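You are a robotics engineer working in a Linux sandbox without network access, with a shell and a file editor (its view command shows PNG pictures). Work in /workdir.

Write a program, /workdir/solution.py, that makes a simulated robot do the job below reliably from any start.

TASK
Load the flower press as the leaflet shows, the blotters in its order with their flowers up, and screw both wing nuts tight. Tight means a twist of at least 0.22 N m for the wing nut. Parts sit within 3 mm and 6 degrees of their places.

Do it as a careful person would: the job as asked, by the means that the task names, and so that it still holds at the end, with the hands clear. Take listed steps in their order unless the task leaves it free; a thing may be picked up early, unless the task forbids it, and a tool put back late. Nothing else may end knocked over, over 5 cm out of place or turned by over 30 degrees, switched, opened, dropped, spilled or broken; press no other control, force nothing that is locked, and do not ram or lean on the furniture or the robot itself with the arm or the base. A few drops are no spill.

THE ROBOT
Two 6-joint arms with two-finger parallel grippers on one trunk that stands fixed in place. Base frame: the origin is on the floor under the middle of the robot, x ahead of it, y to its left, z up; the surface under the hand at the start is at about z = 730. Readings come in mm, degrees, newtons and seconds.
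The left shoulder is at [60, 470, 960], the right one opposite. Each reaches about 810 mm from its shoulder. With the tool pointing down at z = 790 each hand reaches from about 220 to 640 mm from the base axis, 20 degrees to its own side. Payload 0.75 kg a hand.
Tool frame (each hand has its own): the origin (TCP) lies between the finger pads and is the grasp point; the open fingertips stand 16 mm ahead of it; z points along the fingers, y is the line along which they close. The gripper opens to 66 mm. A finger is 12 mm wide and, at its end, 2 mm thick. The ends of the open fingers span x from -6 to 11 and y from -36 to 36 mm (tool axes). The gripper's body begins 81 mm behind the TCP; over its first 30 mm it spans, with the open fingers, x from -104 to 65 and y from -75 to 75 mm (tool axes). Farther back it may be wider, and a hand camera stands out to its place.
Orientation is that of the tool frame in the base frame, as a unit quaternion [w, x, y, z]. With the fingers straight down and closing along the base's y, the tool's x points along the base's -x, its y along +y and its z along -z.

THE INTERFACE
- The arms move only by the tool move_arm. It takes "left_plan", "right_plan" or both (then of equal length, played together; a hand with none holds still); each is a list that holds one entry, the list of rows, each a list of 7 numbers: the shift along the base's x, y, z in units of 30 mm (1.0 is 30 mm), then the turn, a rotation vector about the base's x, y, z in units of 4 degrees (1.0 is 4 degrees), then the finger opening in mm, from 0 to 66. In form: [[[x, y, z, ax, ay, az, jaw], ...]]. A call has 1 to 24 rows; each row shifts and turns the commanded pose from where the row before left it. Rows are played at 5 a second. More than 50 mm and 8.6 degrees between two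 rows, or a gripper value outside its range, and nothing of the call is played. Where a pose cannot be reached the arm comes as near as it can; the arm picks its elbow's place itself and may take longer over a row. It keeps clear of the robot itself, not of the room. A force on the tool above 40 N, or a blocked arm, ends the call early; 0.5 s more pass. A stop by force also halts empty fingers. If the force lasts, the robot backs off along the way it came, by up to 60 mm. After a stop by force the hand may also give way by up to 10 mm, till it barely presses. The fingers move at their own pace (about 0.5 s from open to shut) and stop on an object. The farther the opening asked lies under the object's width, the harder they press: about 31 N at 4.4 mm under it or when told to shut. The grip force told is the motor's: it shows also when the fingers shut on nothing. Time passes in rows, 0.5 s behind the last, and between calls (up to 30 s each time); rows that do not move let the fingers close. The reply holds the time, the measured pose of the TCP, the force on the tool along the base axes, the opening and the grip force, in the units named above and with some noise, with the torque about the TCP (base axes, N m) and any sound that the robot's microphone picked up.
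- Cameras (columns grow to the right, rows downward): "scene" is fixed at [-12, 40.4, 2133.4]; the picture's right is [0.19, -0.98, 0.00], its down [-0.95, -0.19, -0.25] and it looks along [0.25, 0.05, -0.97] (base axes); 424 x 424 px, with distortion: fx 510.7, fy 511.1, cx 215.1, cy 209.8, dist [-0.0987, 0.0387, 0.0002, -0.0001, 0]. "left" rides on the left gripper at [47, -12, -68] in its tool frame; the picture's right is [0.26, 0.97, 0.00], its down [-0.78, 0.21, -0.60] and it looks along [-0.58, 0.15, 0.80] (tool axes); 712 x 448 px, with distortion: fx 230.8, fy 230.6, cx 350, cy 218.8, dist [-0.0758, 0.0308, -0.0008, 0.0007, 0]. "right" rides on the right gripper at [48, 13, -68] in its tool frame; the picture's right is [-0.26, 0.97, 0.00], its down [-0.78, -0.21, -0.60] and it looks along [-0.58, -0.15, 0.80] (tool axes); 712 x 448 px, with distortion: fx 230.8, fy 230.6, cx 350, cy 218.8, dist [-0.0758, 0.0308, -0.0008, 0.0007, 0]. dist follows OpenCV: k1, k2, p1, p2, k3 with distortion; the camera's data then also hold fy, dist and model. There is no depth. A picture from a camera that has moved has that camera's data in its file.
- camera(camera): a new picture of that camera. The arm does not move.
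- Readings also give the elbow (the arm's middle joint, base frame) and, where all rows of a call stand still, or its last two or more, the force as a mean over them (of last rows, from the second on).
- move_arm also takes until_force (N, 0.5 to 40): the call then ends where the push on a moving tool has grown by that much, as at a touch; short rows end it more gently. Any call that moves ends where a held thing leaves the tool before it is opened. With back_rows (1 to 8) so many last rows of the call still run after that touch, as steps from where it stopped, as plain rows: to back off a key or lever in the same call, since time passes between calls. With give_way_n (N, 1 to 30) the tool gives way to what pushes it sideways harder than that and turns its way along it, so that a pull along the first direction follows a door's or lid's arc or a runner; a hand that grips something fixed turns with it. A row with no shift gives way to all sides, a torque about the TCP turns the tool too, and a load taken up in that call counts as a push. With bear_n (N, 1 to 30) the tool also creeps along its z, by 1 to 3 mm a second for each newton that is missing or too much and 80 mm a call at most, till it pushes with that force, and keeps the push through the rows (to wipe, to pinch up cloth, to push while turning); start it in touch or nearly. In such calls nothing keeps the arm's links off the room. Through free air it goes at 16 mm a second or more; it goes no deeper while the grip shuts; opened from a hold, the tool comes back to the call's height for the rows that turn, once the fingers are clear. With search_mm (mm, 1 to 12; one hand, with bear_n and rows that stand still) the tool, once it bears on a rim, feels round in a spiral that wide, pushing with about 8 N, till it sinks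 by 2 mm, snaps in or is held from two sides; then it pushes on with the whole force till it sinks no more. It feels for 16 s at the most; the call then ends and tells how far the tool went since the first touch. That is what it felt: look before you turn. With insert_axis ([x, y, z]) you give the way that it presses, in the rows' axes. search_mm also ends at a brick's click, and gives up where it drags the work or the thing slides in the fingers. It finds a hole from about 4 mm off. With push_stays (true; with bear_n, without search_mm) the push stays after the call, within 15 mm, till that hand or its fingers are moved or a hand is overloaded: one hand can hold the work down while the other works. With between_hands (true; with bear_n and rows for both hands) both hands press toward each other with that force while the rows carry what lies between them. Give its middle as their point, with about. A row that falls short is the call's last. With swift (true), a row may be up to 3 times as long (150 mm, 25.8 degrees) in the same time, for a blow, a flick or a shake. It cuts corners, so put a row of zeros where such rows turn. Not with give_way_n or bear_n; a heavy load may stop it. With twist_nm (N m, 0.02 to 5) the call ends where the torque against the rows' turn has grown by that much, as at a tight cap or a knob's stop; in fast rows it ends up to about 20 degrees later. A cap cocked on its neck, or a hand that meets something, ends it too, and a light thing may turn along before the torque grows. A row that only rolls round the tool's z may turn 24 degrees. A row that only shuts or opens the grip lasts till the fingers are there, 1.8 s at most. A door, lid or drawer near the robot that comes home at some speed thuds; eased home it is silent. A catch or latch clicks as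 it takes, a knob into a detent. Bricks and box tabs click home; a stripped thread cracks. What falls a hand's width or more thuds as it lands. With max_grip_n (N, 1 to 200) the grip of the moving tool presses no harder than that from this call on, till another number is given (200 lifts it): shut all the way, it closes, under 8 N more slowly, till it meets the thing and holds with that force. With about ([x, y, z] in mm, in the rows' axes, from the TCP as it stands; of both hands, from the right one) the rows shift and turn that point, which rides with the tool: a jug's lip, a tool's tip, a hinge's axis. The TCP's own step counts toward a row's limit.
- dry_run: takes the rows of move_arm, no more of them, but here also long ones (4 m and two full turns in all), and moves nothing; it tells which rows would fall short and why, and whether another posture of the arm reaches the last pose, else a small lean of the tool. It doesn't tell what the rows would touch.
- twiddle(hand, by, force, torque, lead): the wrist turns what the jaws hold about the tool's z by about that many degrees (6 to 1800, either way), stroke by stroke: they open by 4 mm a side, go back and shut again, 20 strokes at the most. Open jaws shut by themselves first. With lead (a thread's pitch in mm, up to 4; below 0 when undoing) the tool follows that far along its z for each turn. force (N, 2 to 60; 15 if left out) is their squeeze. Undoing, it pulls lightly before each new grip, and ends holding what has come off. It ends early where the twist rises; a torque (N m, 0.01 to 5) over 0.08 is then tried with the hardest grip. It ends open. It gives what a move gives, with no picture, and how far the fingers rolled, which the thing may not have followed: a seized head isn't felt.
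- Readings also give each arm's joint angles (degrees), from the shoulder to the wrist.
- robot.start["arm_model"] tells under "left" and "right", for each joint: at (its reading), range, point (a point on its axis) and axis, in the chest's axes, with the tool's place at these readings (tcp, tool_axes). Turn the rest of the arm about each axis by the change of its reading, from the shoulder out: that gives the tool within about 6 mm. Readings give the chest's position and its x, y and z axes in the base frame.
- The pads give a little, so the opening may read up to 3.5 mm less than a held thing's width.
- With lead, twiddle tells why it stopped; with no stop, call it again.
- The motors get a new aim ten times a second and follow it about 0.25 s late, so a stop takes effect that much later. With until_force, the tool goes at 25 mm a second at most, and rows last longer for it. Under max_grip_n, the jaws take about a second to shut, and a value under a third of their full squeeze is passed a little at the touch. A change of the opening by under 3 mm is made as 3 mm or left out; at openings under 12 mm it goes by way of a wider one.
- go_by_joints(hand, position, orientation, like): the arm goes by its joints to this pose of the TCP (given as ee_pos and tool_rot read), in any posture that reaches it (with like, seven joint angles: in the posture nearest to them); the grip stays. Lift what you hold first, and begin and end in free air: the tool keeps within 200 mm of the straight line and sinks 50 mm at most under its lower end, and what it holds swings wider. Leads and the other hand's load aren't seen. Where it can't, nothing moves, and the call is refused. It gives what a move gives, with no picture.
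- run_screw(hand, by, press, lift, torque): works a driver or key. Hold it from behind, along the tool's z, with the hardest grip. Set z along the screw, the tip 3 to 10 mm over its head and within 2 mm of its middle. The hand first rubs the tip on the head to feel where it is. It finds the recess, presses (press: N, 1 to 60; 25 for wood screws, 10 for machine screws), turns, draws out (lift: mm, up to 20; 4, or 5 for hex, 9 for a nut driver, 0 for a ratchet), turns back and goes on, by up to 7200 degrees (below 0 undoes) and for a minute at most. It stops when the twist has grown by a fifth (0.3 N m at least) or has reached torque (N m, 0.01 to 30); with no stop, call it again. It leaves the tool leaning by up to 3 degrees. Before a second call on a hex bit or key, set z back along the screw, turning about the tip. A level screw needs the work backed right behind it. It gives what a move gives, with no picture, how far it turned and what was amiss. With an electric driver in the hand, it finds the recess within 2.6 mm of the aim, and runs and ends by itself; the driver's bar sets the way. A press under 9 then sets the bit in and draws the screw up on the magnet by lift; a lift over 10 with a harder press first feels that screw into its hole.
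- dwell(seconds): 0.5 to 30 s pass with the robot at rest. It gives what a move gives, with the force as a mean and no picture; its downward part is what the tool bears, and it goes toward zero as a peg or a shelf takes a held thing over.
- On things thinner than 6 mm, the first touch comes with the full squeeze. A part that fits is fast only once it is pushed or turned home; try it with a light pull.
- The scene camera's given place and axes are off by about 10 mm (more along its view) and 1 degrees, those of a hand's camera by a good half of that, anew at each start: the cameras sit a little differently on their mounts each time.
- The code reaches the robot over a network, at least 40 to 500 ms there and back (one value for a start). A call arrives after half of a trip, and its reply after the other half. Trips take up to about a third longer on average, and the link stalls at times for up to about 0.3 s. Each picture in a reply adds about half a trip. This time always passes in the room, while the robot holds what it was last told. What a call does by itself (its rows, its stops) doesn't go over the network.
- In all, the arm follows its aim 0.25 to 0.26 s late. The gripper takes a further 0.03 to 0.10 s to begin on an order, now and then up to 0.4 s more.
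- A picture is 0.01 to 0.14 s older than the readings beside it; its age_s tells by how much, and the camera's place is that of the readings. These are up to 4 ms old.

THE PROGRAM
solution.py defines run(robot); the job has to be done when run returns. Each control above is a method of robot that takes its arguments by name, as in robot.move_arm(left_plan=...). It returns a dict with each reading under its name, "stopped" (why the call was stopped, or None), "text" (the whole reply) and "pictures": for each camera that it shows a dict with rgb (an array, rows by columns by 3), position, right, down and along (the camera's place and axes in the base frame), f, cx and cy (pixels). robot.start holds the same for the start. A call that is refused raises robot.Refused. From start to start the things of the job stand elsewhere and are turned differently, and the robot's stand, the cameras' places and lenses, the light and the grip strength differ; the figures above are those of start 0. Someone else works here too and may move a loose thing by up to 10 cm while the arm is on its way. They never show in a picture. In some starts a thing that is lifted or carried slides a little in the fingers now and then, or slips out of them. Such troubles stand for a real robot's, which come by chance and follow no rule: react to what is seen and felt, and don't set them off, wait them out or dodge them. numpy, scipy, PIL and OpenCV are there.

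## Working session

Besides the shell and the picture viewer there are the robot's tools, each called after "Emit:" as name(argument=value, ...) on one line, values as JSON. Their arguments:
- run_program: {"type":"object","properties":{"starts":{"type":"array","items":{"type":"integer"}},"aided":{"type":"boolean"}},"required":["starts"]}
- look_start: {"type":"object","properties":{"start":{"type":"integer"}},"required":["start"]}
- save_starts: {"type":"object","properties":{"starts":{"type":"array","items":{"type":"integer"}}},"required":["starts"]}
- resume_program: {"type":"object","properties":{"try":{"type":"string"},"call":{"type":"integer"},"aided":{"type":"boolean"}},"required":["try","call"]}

Start 0 reads:
time: 0.0
left_ee_pos: [450.6, 356.4, 985.9]
left_tool_rot: [-0.006, 0.001, 1.0, 0.002]
left_contact_force: [0.2, 0.7, 0.0]
left_ft_torque: [-0.01, 0.01, 0.01]
left_opening: 66.0
left_grip_force: 0.0
left_joint angles: [16.2, 10.9, 0.0, 90.2, 0.0, 79.7, 16.0]
left_elbow: [170.0, 438.0, 1242.9]
right_ee_pos: [284.6, -47.5, 1056.6]
right_tool_rot: [-0.004, -0.003, 1.0, -0.007]
right_contact_force: [-0.6, 0.0, -0.3]
right_ft_torque: [0.03, 0.01, -0.02]
right_opening: 66.0
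right_grip_force: 0.0
right_joint angles: [62.0, 26.3, 0.0, 53.3, 0.0, 101.2, 61.7]
right_elbow: [148.0, -305.0, 1202.1]
chest position: [-0.0, -0.1, 960.0]
chest axes: [[1.0, 0.0004, 0.0], [-0.0004, 1.0, 0.0], [0.0, 0.0, 1.0]]
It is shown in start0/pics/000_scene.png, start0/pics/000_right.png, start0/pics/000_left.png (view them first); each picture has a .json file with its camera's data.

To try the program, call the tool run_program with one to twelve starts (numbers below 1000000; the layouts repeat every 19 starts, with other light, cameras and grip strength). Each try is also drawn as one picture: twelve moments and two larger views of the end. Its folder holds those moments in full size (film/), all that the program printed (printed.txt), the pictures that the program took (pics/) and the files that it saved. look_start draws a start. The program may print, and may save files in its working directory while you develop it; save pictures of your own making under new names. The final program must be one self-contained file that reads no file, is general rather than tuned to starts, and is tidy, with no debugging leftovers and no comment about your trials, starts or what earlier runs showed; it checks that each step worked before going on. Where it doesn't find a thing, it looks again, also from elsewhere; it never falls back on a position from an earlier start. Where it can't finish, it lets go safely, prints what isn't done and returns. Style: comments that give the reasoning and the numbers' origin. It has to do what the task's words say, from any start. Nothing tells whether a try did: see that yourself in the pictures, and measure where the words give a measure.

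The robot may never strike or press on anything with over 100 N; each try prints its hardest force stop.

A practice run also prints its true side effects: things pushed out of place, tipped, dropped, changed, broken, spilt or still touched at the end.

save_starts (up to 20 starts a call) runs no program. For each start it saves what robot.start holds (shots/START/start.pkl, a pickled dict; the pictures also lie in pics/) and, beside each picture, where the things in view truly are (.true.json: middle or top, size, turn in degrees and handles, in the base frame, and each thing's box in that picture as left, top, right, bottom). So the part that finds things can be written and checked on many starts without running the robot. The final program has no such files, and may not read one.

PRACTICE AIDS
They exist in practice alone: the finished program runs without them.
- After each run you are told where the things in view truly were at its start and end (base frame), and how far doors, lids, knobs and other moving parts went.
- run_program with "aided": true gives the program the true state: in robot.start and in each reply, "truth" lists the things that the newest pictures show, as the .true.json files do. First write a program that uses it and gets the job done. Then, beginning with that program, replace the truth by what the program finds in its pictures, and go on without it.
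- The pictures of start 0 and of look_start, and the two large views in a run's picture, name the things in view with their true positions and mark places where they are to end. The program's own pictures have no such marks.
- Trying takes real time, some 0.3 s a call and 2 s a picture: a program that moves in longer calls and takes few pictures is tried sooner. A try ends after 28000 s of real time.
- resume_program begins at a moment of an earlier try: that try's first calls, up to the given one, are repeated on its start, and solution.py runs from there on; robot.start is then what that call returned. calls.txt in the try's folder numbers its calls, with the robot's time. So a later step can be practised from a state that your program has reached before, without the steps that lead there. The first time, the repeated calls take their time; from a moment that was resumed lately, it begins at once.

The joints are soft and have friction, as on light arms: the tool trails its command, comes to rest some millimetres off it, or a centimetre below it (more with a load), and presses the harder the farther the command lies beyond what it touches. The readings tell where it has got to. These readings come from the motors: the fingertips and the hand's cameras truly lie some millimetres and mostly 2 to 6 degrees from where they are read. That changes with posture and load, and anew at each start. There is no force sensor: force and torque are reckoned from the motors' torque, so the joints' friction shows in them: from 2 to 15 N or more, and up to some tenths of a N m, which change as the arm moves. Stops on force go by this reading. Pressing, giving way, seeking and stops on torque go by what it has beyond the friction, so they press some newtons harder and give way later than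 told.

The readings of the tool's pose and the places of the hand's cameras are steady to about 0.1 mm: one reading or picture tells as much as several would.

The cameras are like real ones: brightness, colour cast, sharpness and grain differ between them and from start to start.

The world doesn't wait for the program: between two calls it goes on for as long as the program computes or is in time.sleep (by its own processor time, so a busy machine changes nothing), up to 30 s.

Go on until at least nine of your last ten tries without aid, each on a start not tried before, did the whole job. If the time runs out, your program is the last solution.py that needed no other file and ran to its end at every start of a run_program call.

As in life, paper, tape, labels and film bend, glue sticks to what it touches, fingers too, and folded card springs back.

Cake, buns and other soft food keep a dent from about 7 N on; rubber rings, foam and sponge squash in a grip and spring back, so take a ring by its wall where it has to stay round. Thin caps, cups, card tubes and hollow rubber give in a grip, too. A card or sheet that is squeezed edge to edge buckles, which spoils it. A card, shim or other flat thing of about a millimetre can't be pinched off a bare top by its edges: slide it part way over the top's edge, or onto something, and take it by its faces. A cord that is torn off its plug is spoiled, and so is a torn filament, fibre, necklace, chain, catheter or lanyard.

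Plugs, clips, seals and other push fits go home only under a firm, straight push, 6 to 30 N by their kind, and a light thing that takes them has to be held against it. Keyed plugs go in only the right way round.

```bash
cd /workdir; ls -laR . | head -50; cat start0/pics/*.json; nproc; free -g; python3 -c "import cv2, scipy, numpy; print(cv2.__version__, scipy.__version__, numpy.__version__)"
```

```text
.:
total 16
drwxr-xr-x  4 agent agent 4096 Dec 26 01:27 .
drwxr-xr-x 22 root  root  4096 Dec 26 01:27 ..
drwxr-xr-x  2 agent agent 4096 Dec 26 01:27 pics
drwxr-xr-x  3 agent agent 4096 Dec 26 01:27 start0

./pics:
total 8
drwxr-xr-x 2 agent agent 4096 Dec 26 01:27 .
drwxr-xr-x 4 agent agent 4096 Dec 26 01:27 ..

./start0:
total 12
drwxr-xr-x 3 agent agent 4096 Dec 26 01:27 .
drwxr-xr-x 4 agent agent 4096 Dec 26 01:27 ..
drwxr-xr-x 2 agent agent 4096 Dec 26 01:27 pics

./start0/pics:
total 1160
drwxr-xr-x 2 agent agent   4096 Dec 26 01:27 .
drwxr-xr-x 3 agent agent   4096 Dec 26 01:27 ..
-rw-r--r-- 1 agent agent    273 Jan  1  1970 000_left.json
-rw-r--r-- 1 agent agent 378759 Jan  1  1970 000_left.png
-rw-r--r-- 1 agent agent    277 Jan  1  1970 000_right.json
-rw-r--r-- 1 agent agent 496680 Jan  1  1970 000_right.png
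-rw-r--r-- 1 agent agent    274 Jan  1  1970 000_scene.json
-rw-r--r-- 1 agent agent 285885 Jan  1  1970 000_scene.png
{"position": [404.3, 344.0, 1054.7], "right": [-0.2513, 0.9679, 0.0081], "down": [0.7845, 0.1987, 0.5875], "along": [0.567, 0.154, -0.8092], "f": 230.8, "cx": 350.0, "cy": 218.8, "fy": 230.6, "dist": [-0.0758, 0.0308, -0.0008, 0.0007, 0], "model": "radial", "age_s": 0.044}{"position": [236.9, -33.9, 1123.4], "right": [0.2537, 0.9672, -0.0138], "down": [0.7805, -0.1963, 0.5935], "along": [0.5713, -0.1613, -0.8047], "f": 230.8, "cx": 350.0, "cy": 218.8, "fy": 230.6, "dist": [-0.0758, 0.0308, -0.0008, 0.0007, 0], "model": "radial", "age_s": 0.023}{"position": [-12.0, 40.4, 2133.4], "right": [0.1917, -0.9815, 0.0], "down": [-0.9498, -0.1855, -0.2518], "along": [0.2471, 0.0483, -0.9678], "f": 510.7, "cx": 215.1, "cy": 209.8, "fy": 511.1, "dist": [-0.0987, 0.0387, 0.0002, -0.0001, 0], "model": "radial", "age_s": 0.096}2
               total        used        free      shared  buff/cache   available
Mem:               3           0           3           0           0           3
Swap:              0           0           0
4.12.0 1.16.1 2.3.5
```

View /workdir/start0/pics/000_scene.png

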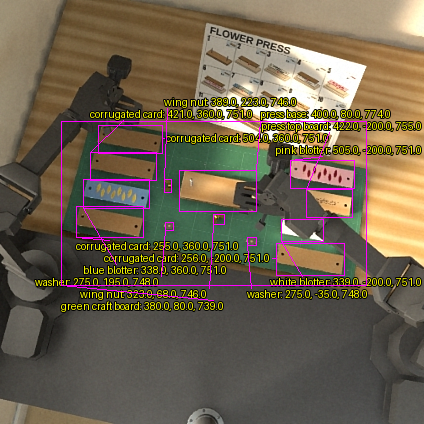

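View /workdir/start0/pics/000_right.png

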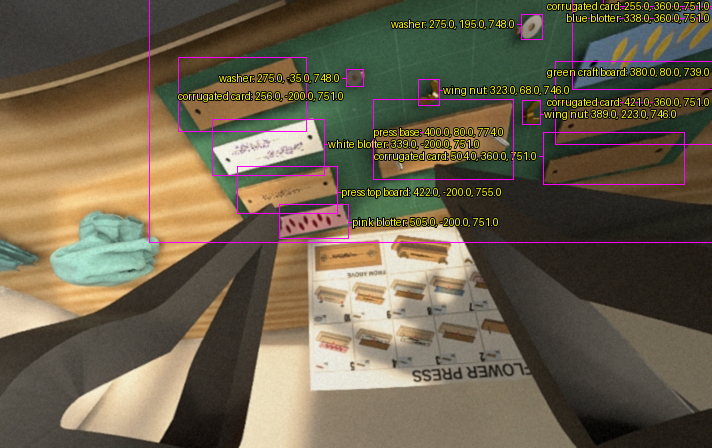

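View /workdir/start0/pics/000_left.png

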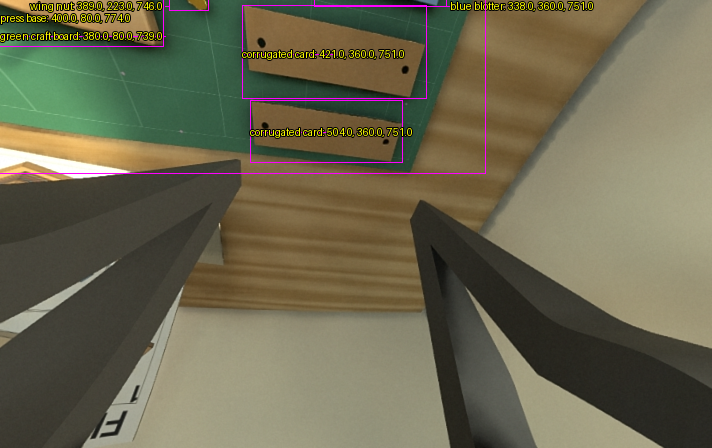

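Emit:
save_starts(starts=[0,1,2,3,4,5,6,7,8,9,10,11,12,13,14,15,16,17,18])

```text
shots/0: start.pkl, pics/000_scene.true.json, pics/000_right.true.json, pics/000_left.true.json
shots/1: start.pkl, pics/000_scene.true.json, pics/000_right.true.json, pics/000_left.true.json
shots/2: start.pkl, pics/000_scene.true.json, pics/000_right.true.json, pics/000_left.true.json
shots/3: start.pkl, pics/000_scene.true.json, pics/000_right.true.json, pics/000_left.true.json
shots/4: start.pkl, pics/000_scene.true.json, pics/000_right.true.json, pics/000_left.true.json
shots/5: start.pkl, pics/000_scene.true.json, pics/000_right.true.json, pics/000_left.true.json
shots/6: start.pkl, pics/000_scene.true.json, pics/000_right.true.json, pics/000_left.true.json
shots/7: start.pkl, pics/000_scene.true.json, pics/000_right.true.json, pics/000_left.true.json
shots/8: start.pkl, pics/000_scene.true.json, pics/000_right.true.json, pics/000_left.true.json
shots/9: start.pkl, pics/000_scene.true.json, pics/000_right.true.json, pics/000_left.true.json
shots/10: start.pkl, pics/000_scene.true.json, pics/000_right.true.json, pics/000_left.true.json
shots/11: start.pkl, pics/000_scene.true.json, pics/000_right.true.json, pics/000_left.true.json
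shots/12: start.pkl, pics/000_scene.true.json, pics/000_right.true.json, pics/000_left.true.json
shots/13: start.pkl, pics/000_scene.true.json, pics/000_right.true.json, pics/000_left.true.json
shots/14: start.pkl, pics/000_scene.true.json, pics/000_right.true.json, pics/000_left.true.json
shots/15: start.pkl, pics/000_scene.true.json, pics/000_right.true.json, pics/000_left.true.json
shots/16: start.pkl, pics/000_scene.true.json, pics/000_right.true.json, pics/000_left.true.json
shots/17: start.pkl, pics/000_scene.true.json, pics/000_right.true.json, pics/000_left.true.json
shots/18: start.pkl, pics/000_scene.true.json, pics/000_right.true.json, pics/000_left.true.json
```

Emit:
look_start(start=1)

```text
time: 0.0
left_ee_pos: [354.2, 221.7, 1059.8]
left_tool_rot: [-0.005, 0.001, 1.0, 0.004]
left_contact_force: [-0.4, 0.1, -0.2]
left_ft_torque: [-0.01, 0.0, 0.03]
left_opening: 65.9
left_grip_force: 0.1
left_joint angles: [40.2, 5.4, 0.0, 83.3, 0.0, 92.1, 40.0]
left_elbow: [127.0, 413.1, 1253.1]
right_ee_pos: [339.7, -91.7, 978.4]
right_tool_rot: [-0.004, -0.003, 1.0, -0.007]
right_contact_force: [0.1, 0.3, -0.2]
right_ft_torque: [-0.03, 0.01, -0.01]
right_opening: 65.9
right_grip_force: 0.0
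right_joint angles: [53.5, 23.8, 0.0, 72.4, 0.0, 84.8, 53.2]
right_elbow: [163.9, -329.1, 1210.0]
chest position: [-0.1, 0.1, 960.0]
chest axes: [[1.0, 0.0, 0.0], [0.0, 1.0, 0.0], [0.0, 0.0, 1.0]]
pictures: runs/002_start1/pics/000_scene.png, runs/002_start1/pics/000_right.png, runs/002_start1/pics/000_left.png
```

```bash
cd /workdir; ls -R shots/0; cat shots/0/pics/000_scene.true.json; echo; cat shots/1/pics/000_scene.true.json; python3 -c "
import pickle
d=pickle.load(open('shots/0/start.pkl','rb'))
for k,v in d.items():
    if k=='pictures':
        for c,p in v.items(): print(c,{kk:(vv if kk!='rgb' else vv.shape) for kk,vv in p.items()})
    else: print(k,v)
"
```

```text
shots/0:
pics
start.pkl

shots/0/pics:
000_left.json
000_left.png
000_left.true.json
000_right.json
000_right.png
000_right.true.json
000_scene.json
000_scene.png
000_scene.true.json
{"time_s": 0.0, "things": [{"name": "corrugated card", "centre": [255.0, 360.0, 751.0], "size": [180.0, 52.0, 4.0], "yaw": -90.0, "tilt": 0, "foot_top_z": [749.0, 753.0], "box": [76, 206, 143, 237]}, {"name": "white blotter", "centre": [339.0, -200.0, 751.0], "size": [180.0, 52.0, 4.0], "yaw": -90.0, "tilt": 0, "foot_top_z": [749.0, 752.0], "box": [281, 219, 323, 241]}, {"name": "corrugated card", "centre": [421.0, 360.0, 751.0], "size": [180.0, 52.0, 4.0], "yaw": -90.0, "tilt": 0, "foot_top_z": [749.0, 753.0], "box": [90, 152, 156, 180]}, {"name": "pink blotter", "centre": [505.0, -200.0, 751.0], "size": [180.0, 52.0, 4.0], "yaw": -90.0, "tilt": 0, "foot_top_z": [749.0, 752.0], "box": [290, 160, 354, 188]}, {"name": "corrugated card", "centre": [256.0, -200.0, 751.0], "size": [180.0, 52.0, 4.0], "yaw": -90.0, "tilt": 0, "foot_top_z": [749.0, 753.0], "box": [276, 243, 344, 275]}, {"name": "blue blotter", "centre": [338.0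, 360.0, 751.0], "size": [180.0, 52.0, 4.0], "yaw": -90.0, "tilt": 0, "foot_top_z": [749.0, 752.0], "box": [83, 179, 149, 208]}, {"name": "corrugated card", "centre": [504.0, 360.0, 751.0], "size": [180.0, 52.0, 4.0], "yaw": -90.0, "tilt": 0, "foot_top_z": [749.0, 753.0], "box": [98, 125, 162, 153]}, {"name": "press top board", "centre": [422.0, -200.0, 755.0], "size": [180.0, 52.0, 12.0], "yaw": -90.0, "tilt": 0, "foot_top_z": [749.0, 761.0], "box": [306, 189, 352, 217]}, {"name": "washer", "centre": [275.0, 195.0, 748.0], "size": [22.0, 22.0, 3.0], "yaw": -90.0, "tilt": 0, "foot_top_z": [747.0, 750.0], "box": [165, 222, 173, 230]}, {"name": "washer", "centre": [275.0, -35.0, 748.0], "size": [22.0, 22.0, 3.0], "yaw": -90.0, "tilt": 0, "foot_top_z": [747.0, 750.0], "box": [247, 237, 256, 245]}, {"name": "wing nut", "centre": [323.0, 68.0, 746.0], "size": [36.0, 14.0, 20.0], "yaw": -44.0, "tilt": 90, "foot_top_z": [739.0, 753.0], "box": [213, 214, 224, 224]}, {"name": "wing nut", "centre": [389.0, 223.0, 746.0], "size": [36.0, 14.0, 20.0], "yaw": -169.0, "tilt": 90, "foot_top_z": [739.0, 753.0], "box": [164, 179, 171, 192]}, {"name": "press base", "centre": [400.0, 80.0, 774.0], "size": [210.0, 80.0, 70.0], "yaw": -90.0, "tilt": 0, "foot_top_z": [739.0, 809.0], "box": [179, 170, 256, 211]}, {"name": "green craft board", "centre": [380.0, 80.0, 739.0], "size": [820.0, 340.0, 19.0], "yaw": -90.0, "tilt": 0, "foot_top_z": [730.0, 749.0], "box": [61, 121, 366, 285]}]}
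{"time_s": 0.0, "things": [{"name": "corrugated card", "centre": [256.0, 310.0, 751.0], "size": [180.0, 52.0, 4.0], "yaw": -90.0, "tilt": 0, "foot_top_z": [749.0, 753.0], "box": [99, 168, 157, 209]}, {"name": "white blotter", "centre": [339.0, -250.0, 751.0], "size": [180.0, 52.0, 4.0], "yaw": -90.0, "tilt": 0, "foot_top_z": [749.0, 752.0], "box": [272, 231, 315, 268]}, {"name": "corrugated card", "centre": [422.0, 310.0, 751.0], "size": [180.0, 52.0, 4.0], "yaw": -90.0, "tilt": 0, "foot_top_z": [749.0, 753.0], "box": [128, 126, 185, 164]}, {"name": "pink blotter", "centre": [504.0, -250.0, 751.0], "size": [180.0, 52.0, 4.0], "yaw": -90.0, "tilt": 0, "foot_top_z": [749.0, 752.0], "box": [300, 185, 357, 227]}, {"name": "corrugated card", "centre": [256.0, -250.0, 751.0], "size": [180.0, 52.0, 4.0], "yaw": -90.0, "tilt": 0, "foot_top_z": [749.0, 753.0], "box": [260, 254, 318, 300]}, {"name": "blue blotter", "centre": [339.0, 310.0, 751.0], "size": [180.0, 52.0, 4.0], "yaw": -90.0, "tilt": 0, "foot_top_z": [749.0, 752.0], "box": [113, 147, 170, 186]}, {"name": "corrugated card", "centre": [505.0, 310.0, 751.0], "size": [180.0, 52.0, 4.0], "yaw": -90.0, "tilt": 0, "foot_top_z": [749.0, 753.0], "box": [150, 116, 197, 143]}, {"name": "press top board", "centre": [422.0, -250.0, 755.0], "size": [180.0, 52.0, 12.0], "yaw": -90.0, "tilt": 0, "foot_top_z": [749.0, 761.0], "box": [285, 217, 347, 250]}, {"name": "washer", "centre": [275.0, 145.0, 748.0], "size": [22.0, 22.0, 3.0], "yaw": -90.0, "tilt": 0, "foot_top_z": [747.0, 750.0], "box": [174, 205, 181, 211]}, {"name": "washer", "centre": [275.0, -85.0, 748.0], "size": [22.0, 22.0, 3.0], "yaw": -90.0, "tilt": 0, "foot_top_z": [747.0, 750.0], "box": [240, 241, 248, 248]}, {"name": "wing nut", "centre": [229.0, 60.0, 746.0], "size":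 [36.0, 14.0, 20.0], "yaw": 161.0, "tilt": 90, "foot_top_z": [739.0, 753.0], "box": [188, 229, 198, 239]}, {"name": "wing nut", "centre": [472.0, 39.0, 746.0], "size": [36.0, 14.0, 20.0], "yaw": 166.0, "tilt": 90, "foot_top_z": [739.0, 753.0], "box": [233, 166, 243, 175]}, {"name": "press base", "centre": [400.0, 30.0, 774.0], "size": [210.0, 80.0, 70.0], "yaw": -90.0, "tilt": 0, "foot_top_z": [739.0, 809.0], "box": [194, 165, 263, 218]}, {"name": "green craft board", "centre": [380.0, 30.0, 739.0], "size": [820.0, 340.0, 19.0], "yaw": -90.0, "tilt": 0, "foot_top_z": [730.0, 749.0], "box": [86, 109, 369, 311]}, {"name": "flower press leaflet", "centre": [701.0, -51.0, 863.0], "size": [420.0, 193.0, 265.0], "yaw": -94.0, "tilt": 0, "foot_top_z": [730.0, 995.0], "box": [226, 35, 390, 185]}]}stopped None
text time: 0.0
left_ee_pos: [450.6, 356.4, 985.9]
left_tool_rot: [-0.006, 0.001, 1.0, 0.002]
left_contact_force: [0.2, 0.7, 0.0]
left_ft_torque: [-0.01, 0.01, 0.01]
left_opening: 66.0
left_grip_force: 0.0
left_joint angles: [16.2, 10.9, 0.0, 90.2, 0.0, 79.7, 16.0]
left_elbow: [170.0, 438.0, 1242.9]
right_ee_pos: [284.6, -47.5, 1056.6]
right_tool_rot: [-0.004, -0.003, 1.0, -0.007]
right_contact_force: [-0.6, 0.0, -0.3]
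right_ft_torque: [0.03, 0.01, -0.02]
right_opening: 66.0
right_grip_force: 0.0
right_joint angles: [62.0, 26.3, 0.0, 53.3, 0.0, 101.2, 61.7]
right_elbow: [148.0, -305.0, 1202.1]
chest position: [-0.0, -0.1, 960.0]
chest axes: [[1.0, 0.0004, 0.0], [-0.0004, 1.0, 0.0], [0.0, 0.0, 1.0]]
time 0.0
left_ee_pos [450.6, 356.4, 985.9]
left_tool_rot [-0.006, 0.001, 1.0, 0.002]
left_contact_force [0.2, 0.7, 0.0]
left_ft_torque [-0.01, 0.01, 0.01]
left_opening 66.0
left_grip_force 0.0
left_joint angles [16.2, 10.9, 0.0, 90.2, 0.0, 79.7, 16.0]
left_elbow [170.0, 438.0, 1242.9]
right_ee_pos [284.6, -47.5, 1056.6]
right_tool_rot [-0.004, -0.003, 1.0, -0.007]
right_contact_force [-0.6, 0.0, -0.3]
right_ft_torque [0.03, 0.01, -0.02]
right_opening 66.0
right_grip_force 0.0
right_joint angles [62.0, 26.3, 0.0, 53.3, 0.0, 101.2, 61.7]
right_elbow [148.0, -305.0, 1202.1]
chest position [-0.0, -0.1, 960.0]
chest axes [[1.0, 0.0004, 0.0], [-0.0004, 1.0, 0.0], [0.0, 0.0, 1.0]]
scene {'position': array([ -12. ,   40.4, 2133.4]), 'right': array([ 0.1917, -0.9815,  0.    ]), 'down': array([-0.9498, -0.1855, -0.2518]), 'along': array([ 0.2471,  0.0483, -0.9678]), 'f': 510.7, 'cx': 215.1, 'cy': 209.8, 'fy': 511.1, 'dist': array([-0.0987,  0.0387,  0.0002, -0.0001,  0.    ]), 'model': 'radial', 'age_s': 0.096, 'rgb': (424, 424, 3)}
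right {'position': array([ 236.9,  -33.9, 1123.4]), 'right': array([ 0.2537,  0.9672, -0.0138]), 'down': array([ 0.7805, -0.1963,  0.5935]), 'along': array([ 0.5713, -0.1613, -0.8047]), 'f': 230.8, 'cx': 350.0, 'cy': 218.8, 'fy': 230.6, 'dist': array([-0.0758,  0.0308, -0.0008,  0.0007,  0.    ]), 'model': 'radial', 'age_s': 0.023, 'rgb': (448, 712, 3)}
left {'position': array([ 404.3,  344. , 1054.7]), 'right': array([-0.2513,  0.9679,  0.0081]), 'down': array([0.7845, 0.1987, 0.5875]), 'along': array([ 0.567 ,  0.154 , -0.8092]), 'f': 230.8, 'cx': 350.0, 'cy': 218.8, 'fy': 230.6, 'dist': array([-0.0758,  0.0308, -0.0008,  0.0007,  0.    ]), 'model': 'radial', 'age_s': 0.044, 'rgb': (448, 712, 3)}
arm_model {'left': {'at': [16.22, 10.9, 0.0, 90.19, 0.04, 79.71, 16.0], 'range': [[-175.0, 175.0], [-104.0, 70.0], [0.0, 0.0], [2.0, 178.0], [-175.0, 175.0], [-105.0, 126.0], [-175.0, 175.0]], 'point': [[60.0, 470.0, -48.1], [60.0, 470.0, 0.0], [60.0, 470.0, 0.0], [170.6, 437.8, 283.3], [359.1, 383.0, 244.9], [453.3, 355.6, 225.6], [451.9, 356.0, 120.9]], 'axis': [[0.0, 0.0, -1.0], [0.2793, 0.9602, 0.0], [0.0, 0.0, 0.0], [0.2793, 0.9602, 0.0], [-0.9423, 0.274, 0.1923], [0.2791, 0.9603, -0.0006], [0.0136, -0.0033, 0.9999]], 'slides': [False, False, False, False, False, False, False], 'tcp': [450.7, 356.3, 25.9], 'tool_axes': [[-0.9999, 0.0028, 0.0128], [0.0029, 1.0, 0.0033], [-0.0128, 0.0033, -0.9999]]}, 'right': {'at': [62.0, 26.35, 0.0, 53.32, 0.02, 101.25, 61.72], 'range': [[-175.0, 175.0], [-104.0, 70.0], [0.0, 0.0], [2.0, 178.0], [-175.0, 175.0], [-105.0, 126.0], [-175.0, 175.0]], 'point': [[60.0, -470.0, -48.0], [60.0, -470.0, 0.0], [60.0, -470.0, 0.0], [147.6, -305.3, 242.4], [239.9, -131.6, 278.3], [286.1, -44.7, 296.2], [285.3, -46.2, 191.5]], 'axis': [[0.0, 0.0, 1.0],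 [-0.883, 0.4694, 0.0], [0.0, 0.0, 0.0], [-0.883, 0.4694, 0.0], [0.4618, 0.8686, 0.1795], [-0.883, 0.4694, 0.0004], [-0.0078, -0.0138, -0.9999]], 'slides': [False, False, False, False, False, False, False], 'tcp': [284.6, -47.5, 96.5], 'tool_axes': [[-1.0, -0.0041, 0.007], [-0.0042, 0.9999, -0.0138], [-0.007, -0.0138, -0.9999]]}}
```

```bash
cd /workdir; mkdir -p tmp; python3 -c "
import cv2,numpy as np
ims=[cv2.imread(f'shots/{i}/pics/000_scene.png') for i in range(19)]
ims.append(ims[0]*0)
for k in range(2):
    s=ims[k*10:k*10+10]+[ims[0]*0]*2
    cv2.imwrite(f'tmp/sc{k}.png',np.vstack([np.hstack(s[r*4:r*4+4]) for r in range(3)]))
"
```

```text
(no output)
```

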